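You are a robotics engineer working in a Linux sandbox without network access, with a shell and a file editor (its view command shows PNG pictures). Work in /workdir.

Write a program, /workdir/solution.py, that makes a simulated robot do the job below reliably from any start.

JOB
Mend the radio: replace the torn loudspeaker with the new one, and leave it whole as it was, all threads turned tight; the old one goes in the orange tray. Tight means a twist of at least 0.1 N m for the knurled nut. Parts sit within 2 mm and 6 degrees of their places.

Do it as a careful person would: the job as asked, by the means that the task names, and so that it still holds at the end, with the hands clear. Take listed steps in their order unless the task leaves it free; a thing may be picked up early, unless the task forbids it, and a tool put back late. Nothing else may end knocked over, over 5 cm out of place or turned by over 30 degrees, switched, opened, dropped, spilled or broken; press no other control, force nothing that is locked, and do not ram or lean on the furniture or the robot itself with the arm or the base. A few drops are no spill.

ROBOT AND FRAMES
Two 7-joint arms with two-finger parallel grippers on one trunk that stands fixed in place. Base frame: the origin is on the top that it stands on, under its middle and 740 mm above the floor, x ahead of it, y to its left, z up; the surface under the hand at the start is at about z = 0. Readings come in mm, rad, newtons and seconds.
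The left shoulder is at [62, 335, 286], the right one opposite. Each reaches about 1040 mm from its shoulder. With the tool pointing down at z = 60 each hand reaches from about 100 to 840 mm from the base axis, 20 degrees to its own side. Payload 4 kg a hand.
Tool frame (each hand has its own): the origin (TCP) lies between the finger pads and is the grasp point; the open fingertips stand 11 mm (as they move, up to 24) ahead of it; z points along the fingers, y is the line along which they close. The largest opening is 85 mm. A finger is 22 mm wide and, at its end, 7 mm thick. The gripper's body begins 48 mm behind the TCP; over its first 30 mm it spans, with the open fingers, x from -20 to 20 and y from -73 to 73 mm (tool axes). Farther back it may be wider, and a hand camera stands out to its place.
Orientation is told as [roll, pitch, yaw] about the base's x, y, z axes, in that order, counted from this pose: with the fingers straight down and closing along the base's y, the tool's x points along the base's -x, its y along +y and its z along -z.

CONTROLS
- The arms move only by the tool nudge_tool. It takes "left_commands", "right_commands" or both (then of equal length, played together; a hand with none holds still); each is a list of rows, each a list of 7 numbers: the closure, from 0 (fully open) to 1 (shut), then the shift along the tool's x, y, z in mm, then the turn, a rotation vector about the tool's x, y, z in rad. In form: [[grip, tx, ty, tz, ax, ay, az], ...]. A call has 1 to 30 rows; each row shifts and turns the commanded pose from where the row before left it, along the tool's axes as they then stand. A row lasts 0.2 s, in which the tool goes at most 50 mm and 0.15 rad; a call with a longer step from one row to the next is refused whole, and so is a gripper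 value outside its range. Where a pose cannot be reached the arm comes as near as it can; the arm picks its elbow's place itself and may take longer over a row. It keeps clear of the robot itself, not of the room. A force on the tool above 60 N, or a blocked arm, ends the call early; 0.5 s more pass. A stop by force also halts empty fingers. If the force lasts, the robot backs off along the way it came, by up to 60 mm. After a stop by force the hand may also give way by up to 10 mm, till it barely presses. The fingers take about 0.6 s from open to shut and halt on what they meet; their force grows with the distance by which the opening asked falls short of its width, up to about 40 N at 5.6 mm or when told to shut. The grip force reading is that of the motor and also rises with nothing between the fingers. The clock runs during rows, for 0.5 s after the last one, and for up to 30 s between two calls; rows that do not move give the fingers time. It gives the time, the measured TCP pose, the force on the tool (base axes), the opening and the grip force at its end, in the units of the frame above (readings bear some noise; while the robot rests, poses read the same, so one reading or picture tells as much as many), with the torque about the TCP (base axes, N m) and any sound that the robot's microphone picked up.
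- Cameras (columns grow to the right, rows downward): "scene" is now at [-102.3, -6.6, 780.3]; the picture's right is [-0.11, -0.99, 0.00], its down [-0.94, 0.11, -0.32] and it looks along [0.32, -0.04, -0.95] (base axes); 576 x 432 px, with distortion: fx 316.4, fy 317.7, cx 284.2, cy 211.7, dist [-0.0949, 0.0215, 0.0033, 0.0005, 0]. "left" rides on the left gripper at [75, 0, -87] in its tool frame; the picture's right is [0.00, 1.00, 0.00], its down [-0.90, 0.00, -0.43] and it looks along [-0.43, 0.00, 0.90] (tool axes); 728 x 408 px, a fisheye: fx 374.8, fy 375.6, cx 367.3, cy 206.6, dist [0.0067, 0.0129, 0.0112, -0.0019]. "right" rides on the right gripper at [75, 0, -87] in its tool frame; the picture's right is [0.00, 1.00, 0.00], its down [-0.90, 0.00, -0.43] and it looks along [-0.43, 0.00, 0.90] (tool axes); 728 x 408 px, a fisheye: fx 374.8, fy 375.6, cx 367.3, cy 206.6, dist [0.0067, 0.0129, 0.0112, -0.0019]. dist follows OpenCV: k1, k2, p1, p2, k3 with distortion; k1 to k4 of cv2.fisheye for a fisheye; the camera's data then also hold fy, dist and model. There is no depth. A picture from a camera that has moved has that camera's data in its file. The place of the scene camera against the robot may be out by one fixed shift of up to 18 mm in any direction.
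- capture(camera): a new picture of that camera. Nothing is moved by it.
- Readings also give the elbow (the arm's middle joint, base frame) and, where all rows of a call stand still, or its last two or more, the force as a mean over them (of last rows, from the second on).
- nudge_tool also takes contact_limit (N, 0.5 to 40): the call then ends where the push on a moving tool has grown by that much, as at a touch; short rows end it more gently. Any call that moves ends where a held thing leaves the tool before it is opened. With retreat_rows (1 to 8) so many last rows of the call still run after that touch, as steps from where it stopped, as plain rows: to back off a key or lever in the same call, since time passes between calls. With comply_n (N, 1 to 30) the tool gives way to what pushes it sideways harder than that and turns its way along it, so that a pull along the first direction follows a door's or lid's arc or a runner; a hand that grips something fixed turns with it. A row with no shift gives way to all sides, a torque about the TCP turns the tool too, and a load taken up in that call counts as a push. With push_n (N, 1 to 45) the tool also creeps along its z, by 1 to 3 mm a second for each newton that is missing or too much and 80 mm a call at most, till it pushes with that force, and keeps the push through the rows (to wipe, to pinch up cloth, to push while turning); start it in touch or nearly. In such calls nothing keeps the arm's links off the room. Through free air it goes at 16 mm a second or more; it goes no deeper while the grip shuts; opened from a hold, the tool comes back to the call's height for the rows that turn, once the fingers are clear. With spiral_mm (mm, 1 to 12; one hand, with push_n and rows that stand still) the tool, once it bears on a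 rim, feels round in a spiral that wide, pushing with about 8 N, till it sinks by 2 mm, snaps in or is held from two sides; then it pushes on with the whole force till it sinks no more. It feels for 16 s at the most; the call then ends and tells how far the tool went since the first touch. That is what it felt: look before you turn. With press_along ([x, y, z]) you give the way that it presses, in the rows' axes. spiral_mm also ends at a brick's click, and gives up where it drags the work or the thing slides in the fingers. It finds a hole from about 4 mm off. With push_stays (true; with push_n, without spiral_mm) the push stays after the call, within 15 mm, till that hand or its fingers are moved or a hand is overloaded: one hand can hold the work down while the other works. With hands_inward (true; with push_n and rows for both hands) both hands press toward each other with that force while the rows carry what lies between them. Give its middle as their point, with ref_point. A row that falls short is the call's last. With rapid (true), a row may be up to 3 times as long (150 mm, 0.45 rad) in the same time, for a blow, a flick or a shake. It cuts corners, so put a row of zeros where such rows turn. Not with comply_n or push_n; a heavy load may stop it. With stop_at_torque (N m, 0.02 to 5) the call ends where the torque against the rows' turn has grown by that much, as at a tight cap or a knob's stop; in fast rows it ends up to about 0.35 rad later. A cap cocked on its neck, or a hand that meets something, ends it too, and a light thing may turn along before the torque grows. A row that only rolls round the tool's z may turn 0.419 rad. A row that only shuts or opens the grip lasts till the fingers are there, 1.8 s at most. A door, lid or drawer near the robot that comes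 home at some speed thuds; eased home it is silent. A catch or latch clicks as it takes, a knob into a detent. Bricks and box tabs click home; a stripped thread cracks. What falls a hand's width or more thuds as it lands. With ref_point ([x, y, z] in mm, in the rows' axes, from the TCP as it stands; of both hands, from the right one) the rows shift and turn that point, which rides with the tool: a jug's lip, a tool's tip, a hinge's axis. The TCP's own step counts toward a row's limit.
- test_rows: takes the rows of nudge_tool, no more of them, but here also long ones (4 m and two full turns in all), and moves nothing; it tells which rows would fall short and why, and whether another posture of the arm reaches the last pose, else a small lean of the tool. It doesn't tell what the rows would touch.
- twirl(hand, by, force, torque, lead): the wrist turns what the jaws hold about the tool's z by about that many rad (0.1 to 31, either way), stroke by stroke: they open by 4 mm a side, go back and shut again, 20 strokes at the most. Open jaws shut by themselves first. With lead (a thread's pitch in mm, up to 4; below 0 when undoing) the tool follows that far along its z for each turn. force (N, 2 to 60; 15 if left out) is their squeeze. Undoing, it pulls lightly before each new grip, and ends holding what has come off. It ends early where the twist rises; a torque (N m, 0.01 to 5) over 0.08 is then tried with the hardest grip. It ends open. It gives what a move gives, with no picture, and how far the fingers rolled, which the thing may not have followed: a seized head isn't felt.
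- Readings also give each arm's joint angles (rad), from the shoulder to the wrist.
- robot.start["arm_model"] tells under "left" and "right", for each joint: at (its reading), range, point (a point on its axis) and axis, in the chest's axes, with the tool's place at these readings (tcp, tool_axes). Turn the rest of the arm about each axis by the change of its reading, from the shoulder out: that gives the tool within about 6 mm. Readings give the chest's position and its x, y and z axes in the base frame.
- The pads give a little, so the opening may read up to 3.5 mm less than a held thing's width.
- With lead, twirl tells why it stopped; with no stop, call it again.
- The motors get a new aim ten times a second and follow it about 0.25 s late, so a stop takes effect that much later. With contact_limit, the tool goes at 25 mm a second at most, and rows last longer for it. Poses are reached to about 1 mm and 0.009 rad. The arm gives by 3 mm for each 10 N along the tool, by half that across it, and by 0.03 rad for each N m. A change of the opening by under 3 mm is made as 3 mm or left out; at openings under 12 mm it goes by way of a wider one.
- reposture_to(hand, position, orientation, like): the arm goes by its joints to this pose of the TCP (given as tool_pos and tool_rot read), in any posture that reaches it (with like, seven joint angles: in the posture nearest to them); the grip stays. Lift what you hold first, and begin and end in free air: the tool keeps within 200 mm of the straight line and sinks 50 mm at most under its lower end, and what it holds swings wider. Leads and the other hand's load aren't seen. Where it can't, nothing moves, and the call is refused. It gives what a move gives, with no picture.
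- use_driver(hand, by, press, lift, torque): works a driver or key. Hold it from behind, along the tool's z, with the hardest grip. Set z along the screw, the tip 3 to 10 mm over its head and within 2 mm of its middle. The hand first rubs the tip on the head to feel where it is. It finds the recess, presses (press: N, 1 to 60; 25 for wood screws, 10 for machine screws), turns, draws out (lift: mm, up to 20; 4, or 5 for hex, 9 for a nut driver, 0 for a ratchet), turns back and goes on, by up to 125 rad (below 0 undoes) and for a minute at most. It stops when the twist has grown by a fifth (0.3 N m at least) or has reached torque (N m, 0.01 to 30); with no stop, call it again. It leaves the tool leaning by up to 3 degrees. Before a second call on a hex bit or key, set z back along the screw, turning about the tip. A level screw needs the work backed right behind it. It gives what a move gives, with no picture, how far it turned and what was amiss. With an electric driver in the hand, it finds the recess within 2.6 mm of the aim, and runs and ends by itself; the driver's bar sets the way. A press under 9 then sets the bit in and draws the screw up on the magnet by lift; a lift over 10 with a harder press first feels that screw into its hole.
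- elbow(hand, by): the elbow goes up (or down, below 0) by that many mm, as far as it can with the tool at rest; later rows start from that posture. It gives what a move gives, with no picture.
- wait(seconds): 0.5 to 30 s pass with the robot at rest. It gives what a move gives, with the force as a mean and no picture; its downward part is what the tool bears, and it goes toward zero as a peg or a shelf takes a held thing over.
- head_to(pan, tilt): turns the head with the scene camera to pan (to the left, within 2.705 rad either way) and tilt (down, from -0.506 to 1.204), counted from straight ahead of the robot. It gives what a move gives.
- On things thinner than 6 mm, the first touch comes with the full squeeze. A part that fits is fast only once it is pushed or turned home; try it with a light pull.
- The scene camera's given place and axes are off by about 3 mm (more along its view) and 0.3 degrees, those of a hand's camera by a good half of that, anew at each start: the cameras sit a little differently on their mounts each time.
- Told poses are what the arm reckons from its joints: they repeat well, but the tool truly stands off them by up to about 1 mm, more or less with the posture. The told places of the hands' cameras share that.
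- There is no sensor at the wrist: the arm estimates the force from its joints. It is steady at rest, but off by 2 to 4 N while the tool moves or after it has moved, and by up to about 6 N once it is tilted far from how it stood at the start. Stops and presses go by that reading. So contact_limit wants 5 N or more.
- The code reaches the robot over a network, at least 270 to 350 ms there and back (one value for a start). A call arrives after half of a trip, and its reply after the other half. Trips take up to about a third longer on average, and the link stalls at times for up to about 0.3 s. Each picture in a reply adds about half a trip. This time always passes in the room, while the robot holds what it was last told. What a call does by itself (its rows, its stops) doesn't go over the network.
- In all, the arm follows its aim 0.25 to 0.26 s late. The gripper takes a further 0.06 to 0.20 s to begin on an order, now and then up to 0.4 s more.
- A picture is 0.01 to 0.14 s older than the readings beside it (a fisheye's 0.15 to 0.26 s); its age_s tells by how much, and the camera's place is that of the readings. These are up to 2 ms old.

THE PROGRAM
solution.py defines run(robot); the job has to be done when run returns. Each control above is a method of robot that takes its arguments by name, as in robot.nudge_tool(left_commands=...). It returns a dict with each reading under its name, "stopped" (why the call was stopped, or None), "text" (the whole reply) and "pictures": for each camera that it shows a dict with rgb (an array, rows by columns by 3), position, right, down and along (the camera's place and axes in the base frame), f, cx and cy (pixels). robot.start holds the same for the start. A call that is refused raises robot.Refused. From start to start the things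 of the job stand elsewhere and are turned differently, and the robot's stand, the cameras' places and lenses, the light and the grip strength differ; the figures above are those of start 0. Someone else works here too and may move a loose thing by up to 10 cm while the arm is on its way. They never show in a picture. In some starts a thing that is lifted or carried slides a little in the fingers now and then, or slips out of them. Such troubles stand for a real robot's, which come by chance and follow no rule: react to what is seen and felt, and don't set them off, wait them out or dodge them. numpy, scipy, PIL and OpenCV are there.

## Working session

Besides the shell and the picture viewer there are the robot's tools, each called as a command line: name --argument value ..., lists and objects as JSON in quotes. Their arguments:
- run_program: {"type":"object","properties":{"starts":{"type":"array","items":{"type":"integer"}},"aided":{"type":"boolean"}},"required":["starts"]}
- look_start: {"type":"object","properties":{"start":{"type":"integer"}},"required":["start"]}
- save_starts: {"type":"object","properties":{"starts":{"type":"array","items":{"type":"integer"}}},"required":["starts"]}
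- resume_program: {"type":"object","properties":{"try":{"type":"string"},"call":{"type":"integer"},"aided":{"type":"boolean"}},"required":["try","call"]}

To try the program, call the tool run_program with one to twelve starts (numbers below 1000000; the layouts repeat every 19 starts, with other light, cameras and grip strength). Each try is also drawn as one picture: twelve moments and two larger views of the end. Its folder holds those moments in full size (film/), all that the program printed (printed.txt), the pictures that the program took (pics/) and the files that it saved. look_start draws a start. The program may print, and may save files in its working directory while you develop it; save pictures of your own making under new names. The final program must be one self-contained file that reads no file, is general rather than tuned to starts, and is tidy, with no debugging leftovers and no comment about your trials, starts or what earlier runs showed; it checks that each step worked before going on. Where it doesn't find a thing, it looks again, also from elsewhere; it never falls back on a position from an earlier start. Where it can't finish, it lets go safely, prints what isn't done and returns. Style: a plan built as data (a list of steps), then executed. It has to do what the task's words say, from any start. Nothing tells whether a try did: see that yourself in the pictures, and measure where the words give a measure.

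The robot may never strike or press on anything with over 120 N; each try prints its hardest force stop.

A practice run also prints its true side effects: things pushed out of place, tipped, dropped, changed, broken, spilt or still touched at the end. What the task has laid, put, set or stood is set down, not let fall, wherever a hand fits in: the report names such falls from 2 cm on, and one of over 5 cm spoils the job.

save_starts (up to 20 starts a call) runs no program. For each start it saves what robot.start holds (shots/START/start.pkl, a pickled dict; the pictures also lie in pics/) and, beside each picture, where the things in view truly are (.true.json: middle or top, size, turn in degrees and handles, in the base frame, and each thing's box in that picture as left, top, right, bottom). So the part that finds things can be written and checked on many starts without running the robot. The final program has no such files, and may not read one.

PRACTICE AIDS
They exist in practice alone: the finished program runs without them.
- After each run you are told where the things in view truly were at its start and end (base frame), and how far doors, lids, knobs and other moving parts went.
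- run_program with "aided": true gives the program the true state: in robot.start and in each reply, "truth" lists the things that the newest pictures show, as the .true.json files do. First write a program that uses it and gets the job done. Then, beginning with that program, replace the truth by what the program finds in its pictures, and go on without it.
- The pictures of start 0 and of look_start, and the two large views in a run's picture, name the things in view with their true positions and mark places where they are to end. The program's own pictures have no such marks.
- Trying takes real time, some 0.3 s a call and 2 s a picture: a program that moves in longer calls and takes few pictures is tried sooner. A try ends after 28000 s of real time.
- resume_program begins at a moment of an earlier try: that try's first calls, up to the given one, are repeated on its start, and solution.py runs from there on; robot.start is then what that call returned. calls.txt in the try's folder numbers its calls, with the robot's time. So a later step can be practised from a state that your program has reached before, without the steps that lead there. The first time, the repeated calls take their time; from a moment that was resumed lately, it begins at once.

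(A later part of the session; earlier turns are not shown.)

```bash
cd /workdir && ls runs/038_start102 runs/038_start102/pics runs/038_start106 && cat src/f_plan.py
```

```text
runs/038_start102:
calls.txt
film
film.png
pics
printed.txt
solution.py

runs/038_start102/pics:
000_left.json
000_left.png
000_right.json
000_right.png
000_scene.json
000_scene.png
011_scene.json
011_scene.png
014_right.json
014_right.png

runs/038_start106:
calls.txt
film
film.png
pics
printed.txt
solution.py


# ---------------------------------------------------------------- finding ways

REST_JOINTS = np.array([0.0, -0.03, 0.0, 1.53, 0.0, 1.65, 0.55])
REST_OPENING, LOOK_OPENING = 30.0, 70.0
JOINT_ROOM = np.array([0.25, 0.2, 0.25, 0.05, 0.25, 0.15, 0.25])
SPARE = 3.0          # mm that a choice keeps in hand for what a closer look may change
HAND_MARGIN, LINK_MARGIN = 6.0, 10.0
PRESS_RISE = 38.0
SWING_HEIGHTS = (240.0, 170.0, 320.0, 400.0)
YAW_STEP = math.pi / 12


@dataclass(frozen=True, eq=False)
class Stance:
    """How an arm stands."""
    arm: Arm
    pose: np.ndarray
    joints: np.ndarray
    body: np.ndarray     # spheres of the hand and of what it holds, in the tool's frame

    def spheres(self, link_margin=0.0):
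        links = link_spheres(self.arm.forward(self.joints)[0][None])[0]
        return np.vstack([carried(self.body, self.pose[None])[0], links + (0, 0, 0, link_margin)])


class Space:
    """What an arm has to keep clear of. Slack is the gap to each kind of obstacle less its margin."""

    def __init__(self, world, other, without=(), spare=0.0):
        self.solids, self.leaflet = world.solids(without), world.places.get(LEAFLET)
        self.other, self.spare = other.spheres(LINK_MARGIN), spare
        self.far_wall = max([470.0] + [place[0] + 200 for place in world.places.values()])

    def slack(self, spheres):
        x, y, _, radius = np.moveaxis(spheres, -1, 0)
        walls = np.min([self.far_wall - x, x + 190, 425 - np.abs(y)], 0) - radius
        leaflet = np.full(len(x), np.inf) if self.leaflet is None else gap_to_leaflet(spheres, self.leaflet)
        return np.c_[gap_to_spheres(spheres, MAST) - 14, gap_to_spheres(spheres, self.other) - HAND_MARGIN,
                     leaflet - 12, walls.min(1)] - self.spare

    def arm_slack(self, frames):
        return self.slack(link_spheres(frames)) - (0, LINK_MARGIN, 0, 0)

    def hand_slack(self, body, poses):
        spheres = carried(body, np.asarray(poses))
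        low = gap_to_boxes(spheres, self.solids) - 3, gap_to_boxes(spheres, STAND) - 5
        return np.c_[self.slack(spheres), np.transpose(low) - self.spare]

    def lets_swing(self, start, goal):
        """Whether the arm can go by its joints from one stance to the other."""
        points, _, tcps, axes = zip(*map(start.arm.forward, np.linspace(start.joints, goal.joints, 20)))
        slack = np.c_[self.hand_slack(start.body, list(map(pose_from, tcps, axes))), self.arm_slack(np.array(points))]
        return bool(np.all(slack >= np.minimum(slack[[0, -1]].min(0) - 8, (30, 30, 30, -5, 30, 30, 20, 20, 30, -5))))


def along(start, corners, step, turn):
    """Poses along the straight legs from the start through the corners, leg by leg."""
    return [between(a, b, step, turn) for a, b in zip([start, *corners], corners)]


def detours(start, goal):
    """Lists of corners that lead from the start to the goal, the quickest first."""
    def over(pose, rise):
        return [backed(pose, min(rise, 60)) + (0, 0, max(rise - 60, 0), 0, 0, 0)] if 0 < rise < 440 - pose[2] else []

    def effort(corners):
        legs = np.abs(np.diff([start, *corners], axis=0))
        return np.sum(np.maximum(np.linalg.norm(legs[:, :3], axis=1), 200 * legs[:, 3:].sum(1)) + 40)

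    rises, random = (0, 25, 55, 100, 170, 260), np.random.default_rng(0)
    ways = [over(start, a) + over(goal, b) + [goal] for a in rises for b in rises]
    for _ in range(240):
        middle = (start + goal) / 2
        middle[:2] += random.normal(0, 70, 2)
        middle[2] = np.clip(min(start[2], goal[2]) + random.uniform(-90, 260), min(start[2], goal[2]), 430)
        turn = [np.r_[middle[:3], end[3:]] for end in (start, goal)]
        ways.append(over(start, random.choice(rises[:4])) + [[middle], turn, turn[:1], turn[1:]][random.integers(4)]
                    + over(goal, random.choice(rises[:4])) + [goal])
    return sorted({np.array(way).tobytes(): way for way in ways}.values(), key=effort)


def route(stance, goal, space, then=(), room=JOINT_ROOM):
    """Corners of a free way to the goal from which the arm can go on as told, and its stance there."""
    arm, start = stance.arm, stance.pose
    ends = space.hand_slack(stance.body, [start, goal])
    if ends[1].min() < -SPARE - 1:
        return None
    hand_need = np.minimum(ends.min(0), (1, 1, 3, 0, 5, 3)) - 1
    arm_need = np.minimum(space.arm_slack(arm.forward(stance.joints)[0][None])[0], 0) - 1
    room = np.minimum(room, arm.room(stance.joints) - 0.02)
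    known, tries = {}, 0

    def clear(a, b):
        key = a.tobytes() + b.tobytes()
        if key not in known:
            known[key] = all(np.all(space.hand_slack(stance.body, between(a, b, step, step / 120)) >= hand_need)
                             for step in (50, 10))
        return known[key]

    for corners in detours(start, goal):
        if all(clear(a, b) for a, b in zip([start, *corners], corners)):
            legs = along(start, [*corners, *then], 40, 0.2)
            followed = arm.follow(stance.joints, np.vstack(legs), room)
            if followed and np.all(space.arm_slack(followed[1]) >= arm_need):
                arrival = sum(len(leg) for leg in legs[:len(corners)]) - 1
                return corners, replace(stance, pose=goal, joints=followed[0][arrival])
            tries += 1
            if tries > 25:
                break
    return None


def way_to_swing(stance, rest, space):
    """Corners of a way up to where the arm can go on by its joints to its rest."""
    inward = rest.pose - (30, 40 * SIDE[stance.arm.hand], 0, 0, 0, 0) - stance.pose
    for turned, z, share in itertools.product((0.0, 0.5, 1.0), SWING_HEIGHTS, (0.0, 0.25, 0.6, 1.0)):
        x, y, _, yaw = (stance.pose + inward * (share, share, 0, turned, 0, 0))[:4]
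        way = route(stance, pose_of((x, y), max(stance.pose[2] + 5, z), yaw), space, (), 0.6 * JOINT_ROOM)
        if way and space.lets_swing(way[1], rest):
            return way[0]
    return None


@dataclass(frozen=True, eq=False)
class Site:
    """How a hand comes down on a thing's place."""
    hand: str
    hold: Hold
    low: np.ndarray
    high: np.ndarray     # where the empty hand comes and goes
    lifted: np.ndarray   # where the loaded hand comes and goes
    cost: float


@dataclass(frozen=True, eq=False)
class Station:
    """How one hand works at a shaft, between two yaws, while the other holds the radio down."""
    hand: str
    yaws: tuple
    press: np.ndarray


def hover_rise(world, place, rough=False):
    return KNOB_TOP + 7 - place[2] if rough or world.bearer(place) is RADIO else 40.0


def tightness(slack):
    return 1.5 * max(0.0, 12.0 - slack)


class Planner:
    """Chooses hands, grips and places, with the idle arm at its rest."""

    def __init__(self, arms):
        self.arms, self.rests, self.postures = arms, {}, {}
        for hand, arm in arms.items():
            pose = pose_of((360, 320 * SIDE[hand]), 420, 2.62 * SIDE[hand])
            joints = arm.follow(REST_JOINTS, [pose] * 3, 0.0)[0][-1]
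            self.rests[hand] = Stance(arm, pose, joints, hand_spheres(REST_OPENING))

    def space(self, world, hand, without=(), spare=SPARE):
        return Space(world, self.rests[OTHER[hand]], without, spare)

    def posture(self, hand, pose, body, space):
        """The stance in which the arm would come to the pose from its rest, if it can stand so."""
        arm, rest, key = self.arms[hand], self.rests[hand], (hand, *np.round(pose / (3, 3, 3, 0.03, 0.03, 0.03)))
        if key not in self.postures:
            way = np.vstack(along(rest.pose, [at_height(pose, max(pose[2], 260)), pose], 80, 0.4))
            self.postures[key] = arm.follow(rest.joints, way, -np.inf)
        if self.postures[key]:
            joints, frames = self.postures[key]
            if np.all(arm.room(joints[-1]) > 1.3 * JOINT_ROOM) and space.arm_slack(frames[-1:]).min() > 0:
                return Stance(arm, pose, joints[-1], body)
        return None

    def sites(self, world, hand, hold, place, yaws, room=0.0, spare=SPARE, taking=False):
        """The ways to hold the thing at the place with one of these yaws and that much room round it."""
        bearer, rough = world.bearer(place), taking and hold.thing.askew
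        seated = bearer is RADIO and not hold.thing.askew and math.dist(place[:2], world.seat(hold.thing)[:2]) < 8
        if not len(yaws) or (hold.tilt and seated):
            return []
        space = self.space(world, hand, (hold.thing, bearer), -1.0 if rough else spare)
        if rough:
            space.solids = world.relief(hold.thing)
            space.leaflet = space.leaflet + (*(8 * heading(space.leaflet[3] + math.pi / 2)), 0, 0)
        elif bearer is RADIO and not seated:
            space.solids += world.shafts()
        body, rise = hold.empty() if taking else hold.body(), hover_rise(world, place, rough)
        lows = np.array([hold.pose(place, yaw) for yaw in yaws])
        lift = 4.0 if hold.thing is RADIO else rise
        slacks = np.min([space.hand_slack(body if up <= lift else hold.empty(), backed(lows, up)).min(1)
                         for up in {0, lift, rise / 2, rise}], 0)
        if room:
            load = carried(hold.spheres(), lows)
            gaps = [gap_to_boxes(load, space.solids + STAND), gap_to_leaflet(load, space.leaflet),
                    (load[..., 0] - load[..., 3]).min(1) - world.span[0],
                    world.span[1] - (load[..., 0] + load[..., 3]).max(1)]
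            slacks[np.min(gaps, 0) < room] = -1
        sites = []
        for low, slack in zip(lows, slacks):
            stance = slack >= 0 and self.posture(hand, low, body, space)
            if stance:
                strain = 40 * np.maximum(0, 3 * JOINT_ROOM - stance.arm.room(stance.joints)).sum()
                sites.append(Site(hand, hold, low, backed(low, rise), backed(low, lift), tightness(slack) + strain))
        return sites

    def yaws(self, world, hand, thing, place, turn=None):
        """The yaws with which the thing can be held at the place, given its turn in the hand."""
        if turn is not None and thing.keyed:
            return self.arms[hand].yaws(place, place[3] + turn, 2 * math.pi)
        across = thing.period or thing is GRILLE or (thing in SPEAKERS and world.bearer(place) is RADIO)
        return self.arms[hand].yaws(place, place[3], math.pi if across else YAW_STEP)

    def spots(self, world, hand, hold, near):
        """Sites for setting the held thing aside on the table, spot by spot, the best first."""
        grid = np.array([(x, y, 8.0, hold.thing.width / 2) for x in np.arange(*world.span, 15.0)
                         for y in np.arange(-300.0, 301, 15)])[:, None]
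        gaps = np.minimum(gap_to_boxes(grid, world.solids([hold.thing]) + STAND),
                          gap_to_leaflet(grid, world.places[LEAFLET]))
        x, y = grid[:, 0, 0], grid[:, 0, 1]
        shoulder = self.arms[hand].shoulder
        behind = in_frame_of(world.places[LEAFLET], grid[:, 0])[:, 1]
        drawbacks = [5 * (36 - gaps), 190 - np.hypot(x, y), np.abs(y) - 220, 2 * (behind + 30)]
        if hold.thing.askew:
            drawbacks += [3 * (44 - gaps), 2 * (130 - x), 5 * (80 - np.minimum(x - world.span[0], world.span[1] - x))]
        costs = np.hypot(x - near[0], y - near[1]) / 2 + np.maximum(0, drawbacks).sum(0)
        usable = (gaps > 18) & (np.hypot(x - shoulder[0], y - shoulder[1]) > 235)
        for i in sorted(np.flatnonzero(usable), key=lambda i: costs[i]):
            place = np.array([x[i], y[i], 0.0, 0.0])
            yaws = self.arms[hand].yaws(place, 0.0, YAW_STEP * (1 if hold.thing.period else 2))
            sites = [site for site in self.sites(world, hand, hold, place, yaws, 18.0) if site.cost < tightness(3)]
            if sites:
                yield [replace(site, cost=site.cost + CHANCE.uniform(0, 25) * hold.thing.askew) for site in sites]

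    def drops(self, world, hand, hold, place, spare=SPARE):
        yaws = self.yaws(world, hand, hold.thing, place, hold.turn)
        return self.sites(world, hand, hold, place, yaws, spare=spare)

    def picks(self, world, hand, hold):
        place = world.place(hold.thing)
        yaws = self.yaws(world, hand, hold.thing, place, hold.turn if hold.thing.askew else None)
        sites = self.sites(world, hand, hold, place, yaws, taking=True)
        return [replace(site, hold=replace(hold, turn=site.low[3] - place[3])) for site in sites]

    def delivery(self, world, stance, sites, spare=SPARE):
        """The best of the sites to which the loaded hand can go from the stance."""
        space, room = self.space(world, stance.arm.hand, spare=spare), JOINT_ROOM * (1 if spare else 0.6)
        sites = sorted(sites, key=lambda site: site.cost + 3 * abs(site.low[3] - stance.pose[3]))
        return next((site for site in sites[:6] if route(stance, site.lifted, space, [site.low], room)), None)

    def carry(self, world, holds, targets, hands=HANDS):
        """Sites for taking a thing and for leaving it; targets(hand, hold) gives the choice of the latter."""
        for hold in holds:
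            options = []
            for hand in hands:
                drops, own = None, []
                for pick in self.picks(world, hand, hold):
                    if drops is None or hold.thing.keyed:
                        drops = targets(hand, pick.hold)
                    if drops:
                        ways = [drop.cost + 3 * abs(drop.low[3] - pick.low[3])
                                + math.dist(drop.low[:2], pick.low[:2]) / 20 for drop in drops]
                        own.append((pick.cost + min(ways), pick, drops))
                options += sorted(own, key=first)[:5]
            for _, pick, drops in sorted(options, key=first):
                empty = replace(self.rests[pick.hand], body=hold.empty())
                way = route(empty, pick.high, self.space(world, pick.hand), [pick.low])
                if way:
                    joints = way[1].arm.follow(way[1].joints, [pick.lifted] * 2, -np.inf)[0][-1]
                    loaded = Stance(way[1].arm, pick.lifted, joints, hold.body())
                    drop = self.delivery(world.lifting(hold.thing), loaded, drops)
                    if drop:
                        return pick, drop
        return None

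    def carry_to(self, world, holds, place, hands=HANDS):
        lifted = world.lifting(holds[0].thing)
        return self.carry(world, holds, lambda hand, hold: self.drops(lifted, hand, hold, place), hands)

    def carry_aside(self, world, holds):
        thing = holds[0].thing
        near = world.places[thing] if thing in world.places else world.seat(thing)
        near = near[:2] + CHANCE.normal(0, 90, 2) * thing.askew
        lifted = world.lifting(thing)

        def sites(hand, hold):
            spots = self.spots(lifted, hand, hold.righted(), near)
            return sum(itertools.islice(spots, 0, 25 if hold.swing else 1, 8), [])

        return self.carry(world, holds, sites)

    def relay(self, world, holds, place):
        """A carry to a spot on the table from which another grip takes the thing on to the place."""
        def spots(hand, hold):
            return next((sites for sites in itertools.islice(self.spots(world, hand, hold, place), 10)
                         if self.carry_to(world.setting(hold.thing, hold.place(sites[0].low)), holds, place)), [])
        return self.carry(world, holds, spots)

    def lookouts(self, world, hand, xy, z, spare=SPARE):
        """Poses over that point that the open hand can take, by rising yaw."""
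        space, body = self.space(world, hand, spare=spare), hand_spheres(LOOK_OPENING)
        poses = [pose_of(xy, z, yaw) for yaw in self.arms[hand].yaws(xy, 0.0, 2 * YAW_STEP)]
        slacks = space.hand_slack(body, poses).min(1)
        return [pose for pose, slack in zip(poses, slacks) if slack >= 0 and self.posture(hand, pose, body, space)]

    def viewpoints(self, world, xy, handy=None):
        """Hands and poses for looking at that point from a safe height, each unlike those before it."""
        options = []
        for hand, dx, dy in itertools.product(HANDS, (-60, 0, 60), (-60, 0, 60)):
            for pose in self.lookouts(world, hand, xy + (dx, dy), 165.0, 15.0):
                aim, eye = pose[:2] + 35 * heading(pose[3]), [*(pose[:2] - 75 * heading(pose[3])), pose[2] + 87]
                blocked = gap_to_boxes(rod(eye, (*xy, 20), 25)[None], STAND)[0] < 0
                turn = abs(pose[3] - self.rests[hand].pose[3])
                options.append((math.dist(aim, xy) + 100 * blocked + 5 * turn - 40 * (hand == handy), hand, pose))
        chosen, best = [], min(options, key=first, default=None)
        for _, hand, pose in sorted(options, key=lambda option: option[0] + 120 * (option[1] != best[1])):
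            if all(abs(wrap(pose[3] - other[3])) > 1.2 or math.dist(pose[:2], other[:2]) > 100 for _, other in chosen):
                chosen.append((hand, pose))
        return chosen[:5]

    def presses(self, world, hand, end):
        """Poses in which the shut fingers can hold the radio down beyond its middle, with their costs."""
        radio, body = world.places[RADIO], hand_spheres(0.0)
        away = radio[3] + (math.pi if end > 0 else 0)
        poses, costs = [], []
        for out, aside in ((34, 0), (42, 0), (34, 13), (34, -13), (44, 13), (44, -13)):
            tip = [*(radio[:2] + out * heading(away) + aside * heading(away + math.pi / 2)), PANEL_TOP]
            for lean, swing, yaw in itertools.product((0.1, 0.22, 0.34, 0.46, 0.58), (-0.7, 0.0, 0.7),
                                                      self.arms[hand].yaws(tip, away, 2 * YAW_STEP)):
                poses.append(pose_of(tip, PANEL_TOP, yaw, lean * heading(away + swing)))
                costs.append(25 * lean + abs(aside) / 4 + 3 * abs(swing))
        poses = np.array(poses)
        poses[:, :3] -= axes_of(poses)[:, :, 2] * tip_depth(0.0)
        spheres = carried(body, poses)
        poses[:, 2] += PANEL_TOP - (spheres[..., 2] - spheres[..., 3]).min(1)
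        space = self.space(world, hand, [RADIO])
        space.solids += solids_of(RADIO, radio)[1:]
        slacks = space.hand_slack(body, poses).min(1)
        return poses[slacks >= 0], [cost + tightness(slack) / 2 for cost, slack in zip(costs, slacks) if slack >= 0]

    def stations(self, world, end):
        """Stations for that shaft, the best first."""
        hold, seat, options = Hold.meant(NUTS[end]), world.seat(NUTS[end]), []
        for hand in (hand for hand in HANDS if SIDE[hand] * (seat[1] - world.places[RADIO][1]) > -15):
            sites = self.sites(world, hand, hold, seat, self.arms[hand].yaws(seat, seat[3], YAW_STEP))
            presses, costs = self.presses(world, OTHER[hand], end) if len(sites) > 6 else ((), ())
            if not len(presses):
                continue
            holders = carried(hand_spheres(0.0), presses)
            gaps = np.array([gap_to_spheres(holders, carried(hold.body(), site.low[None])[0]) for site in sites])
            for steps in (12, 9, 6):
                for i in range(len(sites) - steps):
                    window = sites[i:i + steps + 1]
                    if window[-1].low[3] - window[0].low[3] < (steps + 0.5) * YAW_STEP:
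                        own = max(site.cost for site in window) / 2 + (12 - steps)
                        slacks = gaps[i:i + steps + 1].min(0) - HAND_MARGIN - SPARE
                        options += [(own + costs[k] + tightness(slacks[k]) / 2, window, presses[k])
                                    for k in np.flatnonzero(slacks >= 0)]
        routed = 0
        for _, window, press in sorted(options, key=first):
            hand = window[0].hand
            holder = self.posture(OTHER[hand], press, hand_spheres(0.0), self.space(world, OTHER[hand], [RADIO]))
            if not holder:
                continue
            beside = Space(world, holder, [RADIO], SPARE)
            if all(self.posture(hand, site.low, hold.body(), beside) for site in window[::3]):
                station = Station(hand, (window[0].low[3], window[-1].low[3]), press)
                if self.can_man(world, station, window[0], window[-1].low):
                    yield station
                routed += 1
                if routed > 12:
                    return

    def can_man(self, world, station, site, last):
        """Whether both hands can come to the station from their rests."""
        worker = replace(self.rests[station.hand], body=hand_spheres(36.0))
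        way = route(worker, site.high, self.space(world, station.hand), [site.low, last])
        holder = replace(self.rests[OTHER[station.hand]], body=hand_spheres(0.0))
        return bool(way and route(holder, backed(station.press, PRESS_RISE), Space(world, way[1], spare=SPARE),
                                  [station.press]))

    def layout(self, world):
        """The world with spots booked for the large parts, if all can be done with the radio where it is."""
        if not any(self.drops(world, hand, Hold.meant(PANEL, turn=turn), world.seat(PANEL))
                   for hand in HANDS for turn in (0, math.pi)):
            return None
        stations = {}
        for end in SHAFTS:
            stations[end] = next(self.stations(world, end), None)
            if not stations[end]:
                return None
        for part in (part for part in (PANEL, RING) if part in world.fitted):
            carry = self.carry_aside(world, holds_for(part))
            if not carry:
                return None
            world = world.booking(part, carry[1].hold.place(carry[1].low))
        crowded = world
        for part in (part for part in (*KNOBS.values(), *NUTS.values()) if part in world.fitted):
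            sites = next(self.spots(crowded, stations[part.end].hand, Hold.meant(part), world.seat(part)), None)
            if not sites:
                return None
            crowded = crowded.booking(part, sites[0].hold.place(sites[0].low))
        return world

    def benches(self, world):
        """Free places for the radio, its own first and then those that lie best between the two arms."""
        home = world.places[RADIO]
        yield home
        places = np.array([(x, y, 0, home[3] + wrap(yaw - home[3], math.pi)) for x in np.arange(150.0, 300, 8)
                           for y in np.arange(-96.0, 97, 12) for yaw in math.pi / 2 + np.arange(-4, 5) * 0.2])
        hold = Hold.meant(RADIO)
        spheres = carried(hold.spheres(), np.array([hold.pose(place, place[3]) for place in places]))
        gaps = np.minimum(gap_to_boxes(spheres, world.solids([RADIO])),
                          np.min([gap_to_leaflet(spheres, world.places[LEAFLET]) - 12,
                                  world.span[1] + 8 - (spheres[..., 0] + spheres[..., 3]).max(1)], 0))
        costs = (np.hypot(places[:, 0] - 215, places[:, 1]) + 60 * np.abs(wrap(places[:, 3] - math.pi / 2, math.pi))
                 + 3 * np.maximum(0, 22 - gaps))
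        yield from places[[i for i in np.argsort(costs) if gaps[i] > 8][:150]]

    def bench(self, world):
        """Where to work on the radio."""
        return next((place for place in self.benches(world) if self.layout(world.setting(RADIO, place))
                     and (place is world.places[RADIO] or self.carry_to(world, holds_for(RADIO), place))), None)
```

View /workdir/runs/038_start102/film.png

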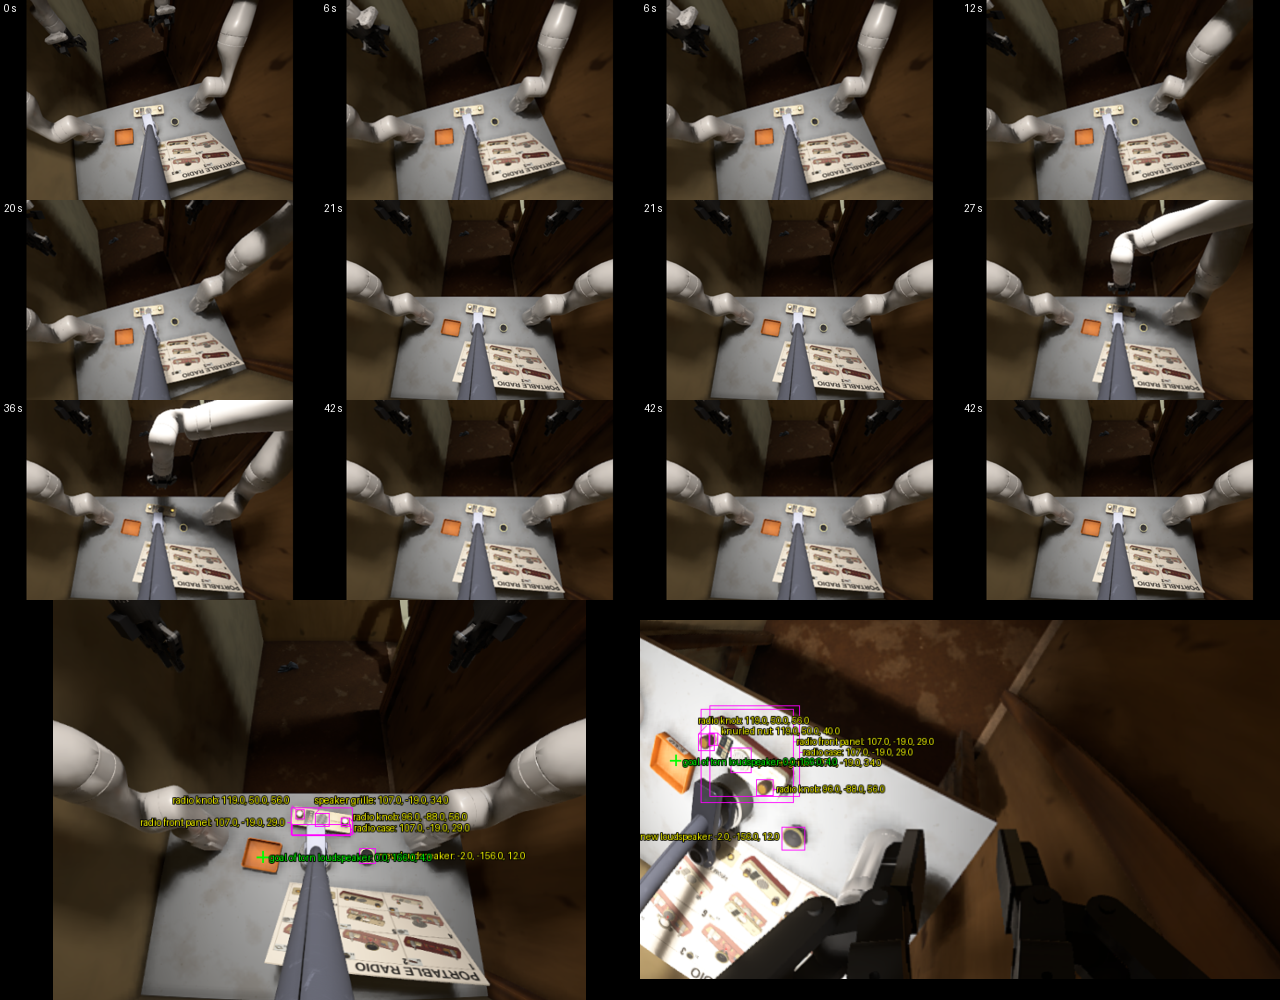

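View /workdir/runs/038_start106/film.png

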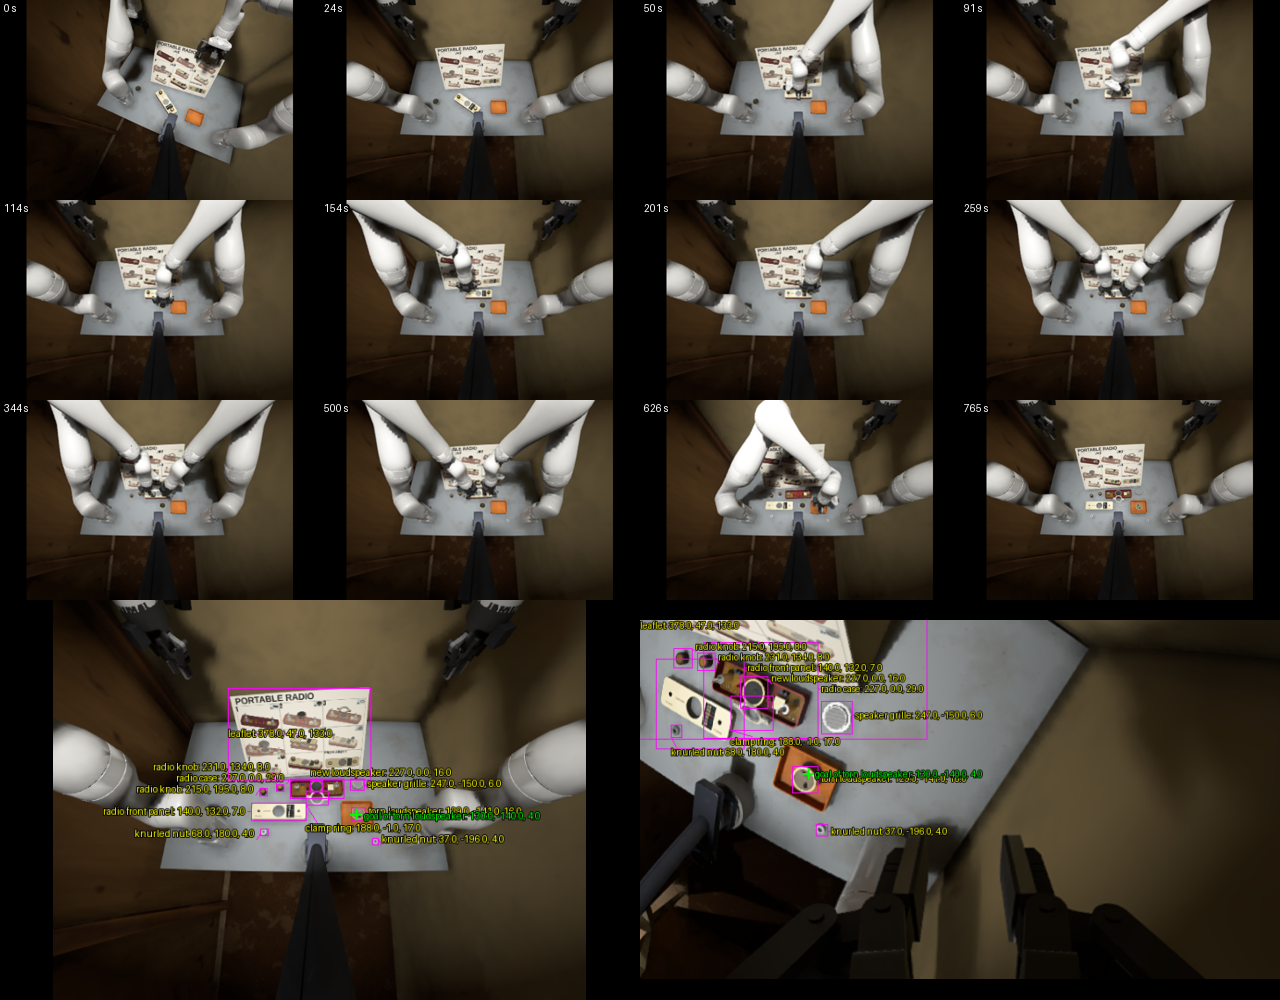

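```bash
cd /workdir && cat src/h_job.py | head -520
```

```text
# ---------------------------------------------------------------- moving and looking

FAINT = 0.36         # the least score of a sighting that bears out what is expected
NEARLY = 7.0         # mm by which a thing may be off without the hand's way being planned anew
STRAY = 120.0        # mm by which a thing may have been moved or have rolled away
FOOTING = 7.0        # mm by which a thing that has slid in the fingers may touch down early
TABLE_MIDDLE = np.array([130.0, 0.0, 0.0, 0.0])


class Worker:
    """Moves the hands among the things, and keeps track of where these are."""

    def __init__(self, robot):
        self.rig = Rig(robot)
        self.planner = Planner(self.rig.arms)
        self.world = World({}, frozenset([PANEL, RING, OLD_SPEAKER, *KNOBS.values(), *NUTS.values()]))
        self.lost = set()      # the things that are not where they were thought to be
        self.looks_left = 20   # at how many more places the hands will search for lost parts

    def try_travel(self, hand, goal, then=()):
        """Go to the goal if there is a free way, with the elbow lifted if need be; tells whether there was."""
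        space = Space(self.world, self.rig.stance(OTHER[hand]))
        way = route(self.rig.stance(hand), goal, space, then, 0.6 * JOINT_ROOM)
        if not way and self.rig.lift_elbow(hand):
            way = route(self.rig.stance(hand), goal, space, then, 0.6 * JOINT_ROOM)
        if way:
            self.rig.move(hand, way[0])
        return bool(way)

    def travel(self, hand, goal, opening=None, then=()):
        if opening is not None:
            self.rig.openings[hand] = opening
        if not self.try_travel(hand, goal, then):
            raise Trouble(f"the {hand} hand finds no free way")

    def retire(self, hand):
        """Bring the hand up into free air, and from there by the joints to its rest."""
        rig, rest = self.rig, self.planner.rests[hand]
        if np.abs(rig.pose(hand) - rest.pose).max() < 3 and np.abs(rig.joints(hand) - rest.joints).max() < 0.4:
            return
        rig.openings[hand] = REST_OPENING
        space = Space(self.world, rig.stance(OTHER[hand]))
        way = way_to_swing(rig.stance(hand), rest, space)
        if not way and rig.lift_elbow(hand):
            way = way_to_swing(rig.stance(hand), rest, space)
        if not way:
            raise Trouble(f"the {hand} hand finds no way to its rest")
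        rig.move(hand, way)
        rig.reposture(hand, rest)

    def alone(self, hand, goal, opening, then=()):
        """Bring the empty hand to the goal with the other hand out of the way."""
        self.retire(OTHER[hand])
        self.rig.openings[hand] = opening
        if not self.try_travel(hand, goal, then):
            self.retire(hand)
            self.travel(hand, goal, opening, then)

    def unobstructed(self, view, thing, place):
        """The view without what is known to be something else than the thing at that place."""
        hulls = self.world.lifting(thing).hulls([self.world.bearer(place)])
        hulls += [corners(solids_of(hold.thing, hold.place(self.rig.pose(hand)))[0])
                  for hand, hold in self.rig.holds.items() if hold]
        return view.hiding(hulls=hulls)

    def sight(self, view, thing, place):
        """Where the picture shows the thing, if it does; a faint match counts only right at the expected place."""
        view, faint = self.unobstructed(view, thing, place), None
        for reach, twist, in_view in ((9.0, 0.1, 0.2), (30.0, 0.3, 0.35), (STRAY, math.pi, 0.5)):
            sighting = view.best_match(thing, self.world.outline(thing), place, reach, twist)
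            expected = apart(thing, place, sighting.place) < 4.5 and sighting.seen > 0.2
            if sighting.score > thing.sure and (sighting.seen > in_view or expected):
                return sighting.place
            if sighting.score > FAINT and expected:
                faint = sighting.place
        return faint

    def see(self, view, thing):
        """Correct the thing's place from the picture; tells by how much, or None if it doesn't show."""
        before = self.world.place(thing)
        place = self.sight(view, thing, before)
        if place is None:
            self.lost.add(thing.kind)
            return None
        self.lost.discard(thing.kind)
        self.world = self.world.setting(thing, place)
        return apart(thing, before, place)

    def look(self, hand, thing, view=None):
        """See the thing, or the radio that it sits in, from where the hand is, else from higher up and turned."""
        thing = RADIO if thing in self.world.fitted else thing
        start = self.rig.pose(hand)
        change = self.see(view or self.rig.view(hand), thing)
        for rise, turn in ((45, 0), (90, 1.3), (90, -1.3)):
            if change is None and self.try_travel(hand, start + (0, 0, rise, turn, 0, 0)):
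                change = self.see(self.rig.view(hand), thing)
        if change is None:
            raise Trouble(f"the {thing.name} is not to be seen where it was")
        if change < NEARLY and self.rig.pose(hand)[2] > start[2] + 10:
            self.travel(hand, start)
        return change

    def take_stock(self, view, site):
        """Check on the things that someone may have moved to the site; tells whether any had been moved."""
        own, before = site.hold.thing, self.world
        shares = {thing: self.unobstructed(view, thing, place).fit(before.outline(thing), place).seen
                  for thing, place in before.unbooked().lifting(own).places.items()
                  if thing is not LEAFLET and thing.kind not in self.lost and before.bearer(place) is None
                  and math.dist(place[:2], site.low[:2]) < STRAY + (thing.length + own.length) / 2}
        for thing in sorted(shares, key=shares.get, reverse=True):
            known = before.places[thing]
            place = self.sight(view, thing, known)
            if place is None and shares[thing] > 0.8 and math.dist(known[:2], view.origin[:2]) < 0.8 * view.origin[2]:
                self.lost.add(thing.kind)
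            elif place is not None and apart(thing, place, known) > (3 if thing is TRAY else 2) * NEARLY:
                self.world = self.world.setting(thing, place)
        return self.world is not before

    def views(self, xy, count, handy=None):
        """Pictures of that point from up to so many sides."""
        for hand, pose in self.planner.viewpoints(self.world, xy, handy)[:count]:
            with contextlib.suppress(Trouble):
                self.alone(hand, pose, LOOK_OPENING)
                yield self.rig.view(hand)

    def see_again(self, thing):
        """Find the radio or the tray round its last known place; tells whether it shows there."""
        return any(self.see(view, thing) is not None for view in self.views(self.world.places[thing][:2], 4))

    def suspect(self, part, place, thorough):
        """The likeliest attitude of the part round that place, where it may lie propped up if the look is thorough."""
        hulls = self.world.lookalikes(part)
        views = [view.hiding(hulls=hulls) for view in self.views(place[:2], 3 if thorough else 2)]
        near_radio = math.dist(place[:2], self.world.places[RADIO][:2]) < STRAY + RADIO.length / 2
        levels = (0.0, CASE_TOP, PANEL_TOP) if near_radio else (0.0,)
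        found = list(attitudes(views, rests_of(part), [place + (0, 0, z, 0) for z in levels], STRAY, math.pi))
        if thorough:
            found += attitudes(views, slants_of(part), [place, place + (0, 0, CASE_TOP, 0)], 0.6 * STRAY,
                               0.6 if part is PANEL else math.pi)
        best = max(found, key=score, default=None)
        if not best or best.score < FAINT:
            return None
        views = [view.hiding(hulls=hulls) for view in self.views(best.waist[:2], 3)]
        return fit_freely(views, form_of(part), best)

    def search(self, part):
        """Look for the part round its last known place and then all over the table."""
        last = self.world.place(self.world.shape(part)) * (1, 1, 0, 1)
        table = [np.array([x, y, 0, last[3]]) for x in np.linspace(*self.world.span, 5)[1::2]
                 for y in (-255, -85, 85, 255)]
        suspects = []
        for place in [last, *sorted(table, key=lambda place: math.dist(place, last))][:self.looks_left]:
            self.looks_left -= 1
            suspects += filter(None, [self.suspect(part, place, place is last)])
            if suspects and suspects[-1].score > part.sure:
                break
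        best = max(suspects, key=score, default=None)
        if best and best.score > FAINT:
            self.world = self.world.finding(part, best, last[3])
        else:
            print(f"The {part.name} is nowhere to be seen.")
            self.world = self.world.setting(part, last)

    def find_lost(self):
        for thing in sorted(self.lost, key=lambda thing: -thing.length):
            if thing in (RADIO, TRAY) and not self.see_again(thing):
                self.survey([thing])
                self.see_again(thing)
            elif thing.seat and self.world.shape(thing) in self.world.unbooked().places:
                self.search(thing)
            self.lost.discard(thing)

    def table_span(self, view, leaflet):
        """From which x to which the table reaches: from its open edge to the leaflet."""
        x, y = np.mgrid[-200:600:5.0, -250:250:5.0]
        grid = np.dstack([x, y, 0 * x])
        clear = view.shows(grid)
        table = clear & (view.sample(view.tinted(-0.12, 0.06).rgb, grid)[..., 0] > 150)
        xs = grid[table.sum(1) > np.maximum(0.3 * clear.sum(1), 8), 0, 0]
        if not len(xs):
            raise Trouble("the table is not to be seen")
        return (xs.min() + 6, leaflet[0] + 40) if leaflet[0] > 0 else (leaflet[0] - 40, xs.max() - 6)

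    def survey(self, things):
        """Find these things with the scene camera, turning the head for those that don't show."""
        for hand in HANDS:
            self.retire(hand)
        wanted = list(things)
        for pan in (0.0, 0.5, -0.5):
            self.rig.turn_head(pan)
            view = self.rig.view("scene")
            if LEAFLET not in self.world.places:
                leaflet = max((view.best_match(LEAFLET, LEAFLET.outline, np.array([x, 0, 0, yaw]), 220, 0.52)
                               for x, yaw in ((330, -math.pi / 2), (-150, math.pi / 2))),
                              key=lambda sighting: sighting.score * sighting.seen)
                if leaflet.score < 0.2:
                    continue
                span = self.table_span(view, leaflet.place)
                self.world = replace(self.world.setting(LEAFLET, leaflet.place), span=span)
            for thing in list(wanted):
                others = view.hiding(hulls=self.world.hulls(wanted))
                sighting = others.best_match(thing, self.world.outline(thing), TABLE_MIDDLE, 340, math.pi)
                if sighting.score > (0.35 if thing.tint else 0.5) and sighting.seen > 0.4:
                    self.world = self.world.setting(thing, sighting.place)
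                    wanted.remove(thing)
            if not wanted:
                return
        raise Trouble(f"the {wanted[0].name} is nowhere to be seen")

    # ------------------------------------------------------------ handling

    def grasp(self, hand, hold, yaw, place):
        """Go down round the thing at that place and shut the fingers on it."""
        rig, thing = self.rig, hold.thing
        low = hold.pose(place, yaw)
        flush = not (hold.tilt or thing.askew) and place[2] + thing.bite < self.world.lifting(thing).floor(place) - 0.5
        if thing.askew:
            self.lost.add(thing.kind)
        if (rig.descend(hand, low, 3.0 * flush) or 0) > (4.5 if flush or thing.askew else 2.0):
            raise Trouble(f"the fingers met something on their way round the {thing.name}")
        if flush:
            rig.openings[hand] = 0.0
            rig.push(hand, 4.0)
        rig.jaws(hand, 0.0)
        if abs(rig.width(hand) - thing.width) > (thing.play if thing.askew else 1.5):
            self.lost.add(thing.kind)
            raise Trouble(f"the fingers missed the {thing.name}")
        offset = in_frame_of(rig.pose(hand), place) * (1, 0, 1)
        return replace(hold, offset=offset, turn=hold.turn if thing.period else rig.pose(hand)[3] - place[3])

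    def lift(self, hand, hold, z):
        """Raise the gripped thing, which has to come freely."""
        before, low = self.world, self.rig.pose(hand)
        slow = hold.thing.entry - hold.place(low)[2] if before.bearer(hold.place(low)) is RADIO else 0.0
        self.rig.holds[hand], self.world = hold, self.world.lifting(hold.thing)
        if not self.rig.draw_up(hand, z, max(slow, 4.0)):
            self.rig.holds[hand], self.world = None, before
            self.rig.move(hand, [low])
            raise Trouble(f"the {hold.thing.name} does not come free")
        self.rig.holds[hand] = hold.righted()

    def as_planned(self, pick):
        """Whether the thing under the hand, and those round it, are where they were thought to be."""
        thing, view = pick.hold.thing, self.rig.view(pick.hand)
        in_place = self.look(pick.hand, thing, view) < NEARLY
        return in_place and (thing in self.world.fitted or not self.take_stock(view, pick))

    def fetch(self, thing, plan):
        """Take the thing as plan() says, which is asked again if the thing has moved; gives the site for leaving it."""
        for _ in range(5):
            carry = plan()
            if not carry:
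                if thing.seat and thing not in self.world.fitted:
                    self.world = self.world.setting(tilted(thing.kind, thing.frame), self.world.place(thing))
                raise Trouble(f"no hand can carry the {thing.name} from where it is")
            pick, drop = carry
            if thing.length > 50 and self.world.bearer(drop.hold.place(drop.low)) is None and any(
                    self.take_stock(view, drop) for view in self.views(drop.low[:2], 1, pick.hand)):
                continue
            self.alone(pick.hand, pick.high, thing.width + thing.gape, [pick.low])
            if thing.askew or self.as_planned(pick):
                place, yaw = self.world.place(thing), pick.low[3]
                yaw += wrap(place[3] + pick.hold.turn - yaw) if thing.period else 0
                self.lift(pick.hand, self.grasp(pick.hand, pick.hold, yaw, place), pick.lifted[2])
                return drop
        raise Trouble(f"the {thing.name} does not stay in one place")

    def fetch_for(self, thing, target, hands=HANDS):
        """Take the thing so that it can go to target(), by way of the table if need be; gives the hand."""
        holds = holds_for(thing)
        if not self.planner.carry_to(self.world, holds, target(), hands):
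            drop = self.fetch(thing, lambda: self.planner.relay(self.world, holds, target()))
            self.stow(drop.hand, drop.low)
        return self.fetch(thing, lambda: self.planner.carry_to(self.world, holds, target(), hands)).hand

    def bring(self, hand, sites):
        """Carry the held thing to the best of these sites."""
        site = self.planner.delivery(self.world, self.rig.stance(hand), sites, spare=0.0)
        if not site and self.rig.lift_elbow(hand):
            site = self.planner.delivery(self.world, self.rig.stance(hand), sites, spare=0.0)
        if site:
            self.travel(hand, site.lifted, then=[site.low])
        return site

    def bring_over(self, hand, place):
        hold = self.rig.holds[hand]
        site = self.bring(hand, self.planner.drops(self.world, hand, hold, place, spare=0.0))
        if not site:
            raise Trouble(f"the {hand} hand cannot bring the {hold.thing.name} to its place")
        return site

    def lower(self, hand, place):
        """Lower the held thing to the place, pressing it flat if it is a plate; tells whether it touched down."""
        rig, hold = self.rig, self.rig.holds[hand]
        touch = rig.descend(hand, hold.pose(place, rig.pose(hand)[3]), 14.0 if hold.thing.askew else 8.0)
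        if touch is not None and hold.thing.askew and not hold.thing.form:
            rig.push(hand, 8.0, 10)
        return touch is not None

    def is_down(self, hand, place, footing=FOOTING):
        hold = self.rig.holds[hand]
        return hold.place(self.rig.pose(hand))[2] - place[2] < (2 * FOOTING if hold.thing.askew else footing)

    def leave(self, hand, place):
        """Let go of the thing, which stands at the height of that place, and rise."""
        rig, hold = self.rig, self.rig.holds[hand]
        stood = hold.place(rig.pose(hand))
        stood[2] = place[2]
        rig.let_go(hand)
        self.world = self.world.setting(hold.thing, stood)
        if hold.thing.askew:
            self.lost.add(hold.thing.kind)
        rig.rise(hand, rig.pose(hand)[2] + hover_rise(self.world, place))

    def set_down(self, hand, place):
        if not self.lower(hand, place) or not self.is_down(hand, place, 12.0):
            raise Trouble(f"the {self.rig.holds[hand].thing.name} finds no footing")
        self.leave(hand, place)

    def stow(self, hand, near):
        """Set the held thing aside on the table, at a spot that is seen and felt to be free."""
        rig, hold, tried = self.rig, self.rig.holds[hand], []
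        for _ in range(5):
            spots = itertools.islice(self.planner.spots(self.world, hand, hold, near), 40)
            site = next(filter(None, (self.bring(hand, sites) for sites in spots
                                      if all(math.dist(sites[0].low[:2], xy) > 40 for xy in tried))), None)
            if not site:
                break
            if self.take_stock(rig.view(hand), site):
                continue
            spot = hold.place(site.low)
            if not (self.lower(hand, spot) and self.is_down(hand, spot)) and tried:
                rig.push(hand, 14.0, 8)
            if self.is_down(hand, spot):
                return self.leave(hand, spot)
            rig.rise(hand, max(site.lifted[2], rig.pose(hand)[2] + 4))
            tried.append(site.low[:2])
        raise Trouble(f"there is no room for the {hold.thing.name}")

    def put_aside(self, thing):
        drop = self.fetch(thing, lambda: self.planner.carry_aside(self.world, holds_for(thing)))
        self.stow(drop.hand, drop.low)

    def back_out(self, hand):
        """Lift the hand straight out from among the things."""
        rig = self.rig
        if not rig.holds[hand] and rig.openings[hand] == 0 and rig.width(hand) > 4:
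            rig.let_go(hand)
        stance = rig.stance(hand)
        poses = np.array([backed(stance.pose, up) for up in np.arange(0, 200, 5.0)])
        spheres = carried(stance.body, poses)
        lowest = (spheres[..., 2] - spheres[..., 3]).min(1)
        free = (gap_to_boxes(spheres, self.world.solids()) > 6) & (lowest > 30)
        if not free[0] and not (rig.holds[hand] and rig.holds[hand].thing is RADIO):
            rig.rise(hand, poses[free.argmax() if free.any() else -1, 2])


# ---------------------------------------------------------------- the steps of the job

NUT_OPENING = 28.0
NUT_TURNS = (THREAD_TOP - PANEL_TOP) / THREAD_PITCH
LOOSE_THINGS = (TRAY, RADIO, NEW_SPEAKER)


def roll(grip, angle):
    """Rows that turn the tool about its own axis; a positive angle tightens."""
    count = math.ceil(abs(angle) / 0.41)
    return [[grip, 0, 0, 0, 0, 0, angle / count]] * count


class Mender(Worker):
    """Each step may be begun again after a mishap, and goes on from what is already done."""

    def __init__(self, robot):
        super().__init__(robot)
        self.home = None    # where the radio stood, if it has been moved
        self.bench = None   # where it is worked on
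        self.turns = dict.fromkeys(NUTS.values(), 0.0)   # by how many turns each nut has been undone

    def clear_arms(self):
        for hand in HANDS:
            if self.rig.pose(hand)[2] < 370:
                self.rig.rise(hand, 380.0)
        for hand in sorted(HANDS, key=lambda hand: -SIDE[hand] * self.rig.pose(hand)[1]):
            self.retire(hand)

    def find_things(self):
        """Survey the table, and correct the scene camera's place by a closer look at the radio."""
        self.survey(LOOSE_THINGS)
        rough = self.world.places[RADIO]
        if not self.see_again(RADIO) or apart(RADIO, rough, self.world.places[RADIO]) > 30:
            raise Trouble("the radio is not where the survey showed it")
        radio = self.world.places[RADIO]
        shift = (radio - rough) * (1, 1, 0, 0)
        self.rig.shifts["scene"] += shift[:3]
        places = {thing: place + shift for thing, place in self.world.places.items()}
        self.world = replace(self.world, places={**places, RADIO: radio}, span=tuple(self.world.span + shift[0]))

    def move_radio(self, place):
        hand = self.fetch(RADIO, lambda: self.planner.carry_to(self.world, holds_for(RADIO), place)).hand
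        if self.home is None:
            self.home = self.rig.holds[hand].place(self.rig.pose(hand)) * (1, 1, 0, 1)
        self.bring_over(hand, place)
        self.set_down(hand, place)
        self.look(hand, RADIO)

    def make_room(self):
        """Have the radio where both hands can work on it, and book spots for its large parts."""
        self.world = self.world.unbooked()
        bench = self.planner.bench(self.world)
        if bench is None:
            raise Trouble("there is no place where both hands can work on the radio")
        if bench is not self.world.places[RADIO]:
            self.move_radio(bench)
        planned = self.planner.layout(self.world.setting(RADIO, bench))
        self.bench = self.world.places[RADIO]
        self.world = (planned or self.world).setting(RADIO, self.bench)

    def calibrate(self, hand):
        """Find how the hand's camera is off its given place, from how the radio seems to move as the hand turns."""
        points = [self.world.seat(part) for part in (PANEL, *NUTS.values())]
        poses = max((self.planner.lookouts(self.world, hand, point, 108.0) for point in points),
                    key=lambda poses: min(len(poses), 7))
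        if len(poses) < 4:
            raise Trouble(f"the {hand} hand cannot turn over the radio")
        spread = min((len(poses) - 1) // 2, 3)
        outline, shots = self.world.outline(RADIO), []
        self.rig.shifts[hand] = np.zeros(3)
        poses = poses[(len(poses) - 1) // 2 - spread::spread][:3]
        for pose in sorted(poses, key=lambda pose: -SIDE[hand] * pose[3]):
            self.alone(hand, pose, LOOK_OPENING)
            view = self.rig.view(hand)
            if self.see(view, RADIO) is None:
                raise Trouble("the radio is not to be seen where it was")
            sighting = view.fit(outline, self.world.places[RADIO], give=7.0)
            shots.append((view, axes_of(self.rig.pose(hand)), sighting.place))
        z = np.mean([place[2] for _, _, place in shots])
        seen = np.array([view.fit(outline, (*place[:2], z, place[3])).place for view, _, place in shots])
        effect = np.vstack([np.c_[np.eye(2), -axes[:2, :2]] for _, axes, _ in shots])
        solution = np.linalg.lstsq(effect, seen[:, :2].ravel(), rcond=None)[0]
        if np.abs(effect @ solution - seen[:, :2].ravel()).max() > 1.5:
            raise Trouble("the views of the radio do not agree")
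        self.rig.shifts[hand] = np.array([*solution[2:], z])
        self.world = self.world.setting(RADIO, (*solution[:2], 0.0, seen[:, 3].mean()))

    def ready_speaker(self):
        """Bring the new loudspeaker to where a hand can take it straight into the radio."""
        holds, seat = holds_for(NEW_SPEAKER), self.world.seat(NEW_SPEAKER)
        if not self.planner.carry_to(self.world, holds, seat):
            drop = self.fetch(NEW_SPEAKER, lambda: self.planner.relay(self.world, holds, seat))
            self.stow(drop.hand, drop.low)

    def station(self, end):
        station = next(self.planner.stations(self.world, end), None)
        if not station:
            raise Trouble(f"the hands cannot both come to the {SHAFTS[end]} shaft")
        return station

    def man(self, part, share):
        """Bring one hand over the part's shaft, that far through its sweep, and hold the radio down with the other."""
        rig, hold = self.rig, Hold.meant(part)
        for _ in range(4):
            station, seat = self.station(part.end), self.world.seat(part)
            low = hold.pose(seat, np.interp(share, (0, 1), station.yaws))
            self.alone(station.hand, raised(low, hover_rise(self.world, seat)), part.width + part.gape,
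                       [low, *(hold.pose(seat, yaw) for yaw in station.yaws)])
            if self.look(station.hand, RADIO) < 4:
                break
        else:
            raise Trouble("the radio does not stay in one place")
        holder = OTHER[station.hand]
        self.travel(holder, backed(station.press, PRESS_RISE), 0.0, [station.press])
        touch = rig.descend(holder, station.press, 6.0)
        if touch is None or touch > 3.5:
            raise Trouble("the holding hand did not find the panel")
        rig.play(holder, [raised(rig.pose(holder), -6.5)])
        return station.hand, low[3], station.yaws[1] - station.yaws[0]

    def stop_holding(self, hand):
        self.rig.rise(hand, self.rig.pose(hand)[2] + PRESS_RISE + 6)
        self.retire(hand)

    def pull_off(self, knob):
        if knob in self.world.fitted:
            hand, yaw, _ = self.man(knob, 0.5)
            seat, z = self.world.seat(knob), self.rig.pose(hand)[2]
            self.lift(hand, self.grasp(hand, Hold.meant(knob), yaw, seat), z)
            self.stop_holding(OTHER[hand])
            self.stow(hand, seat)

    def go_round(self, hand, nut, yaw, z):
        """Put the open fingers round the nut that stands at height z, right about its shaft."""
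        low = Hold.meant(nut).pose(np.r_[self.world.seat(nut)[:2], z, 0.0], yaw)
        self.rig.openings[hand] = NUT_OPENING
        if (self.rig.descend(hand, low) or 0) > 2:
            raise Trouble(f"the fingers met something on their way round the {nut.name}")
        self.rig.move(hand, [low])

    def wind(self, hand, nut, sweep, goal, press=0.0):
        """Turn the nut till it is undone by that many turns, in strokes: grip, turn, let go, turn back."""
        ajar, before = closure(NUT_OPENING), self.rig.pose(hand)
        down, up = ([[grip, 0, 0, way * press, 0, 0, 0]] * bool(press) for grip, way in ((1, 1), (ajar, -1)))
        stroke = [[1, 0, 0, 0, 0, 0, 0], *down, *roll(1, sweep), [ajar, 0, 0, 0, 0, 0, 0], *up, *roll(ajar, -sweep)]
        while (count := min(math.ceil((self.turns[nut] - goal) * 2 * math.pi / sweep), 30 // len(stroke))) > 0:
            if self.rig.send(hand, stroke * count) or abs(self.rig.pose(hand)[3] - before[3]) > 0.1:
                raise Trouble(f"the hand was stopped while turning the {nut.name}")
            self.turns[nut] -= count * sweep / (2 * math.pi)

    def unscrew(self, nut):
        if nut in self.world.fitted:
            hand, yaw, sweep = self.man(nut, 0.0)
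            seat, z = self.world.seat(nut), self.rig.pose(hand)[2]
            self.go_round(hand, nut, yaw, PANEL_TOP)
            self.turns[nut] = min(self.turns[nut], NUT_TURNS - 1)
            self.wind(hand, nut, -sweep, NUT_TURNS + 1.2)
            self.rig.rise(hand, self.rig.pose(hand)[2] + THREAD_TOP - PANEL_TOP + 1)
            self.lift(hand, self.grasp(hand, Hold.meant(nut), yaw, self.world.landing(nut)), z)
            self.stop_holding(OTHER[hand])
```

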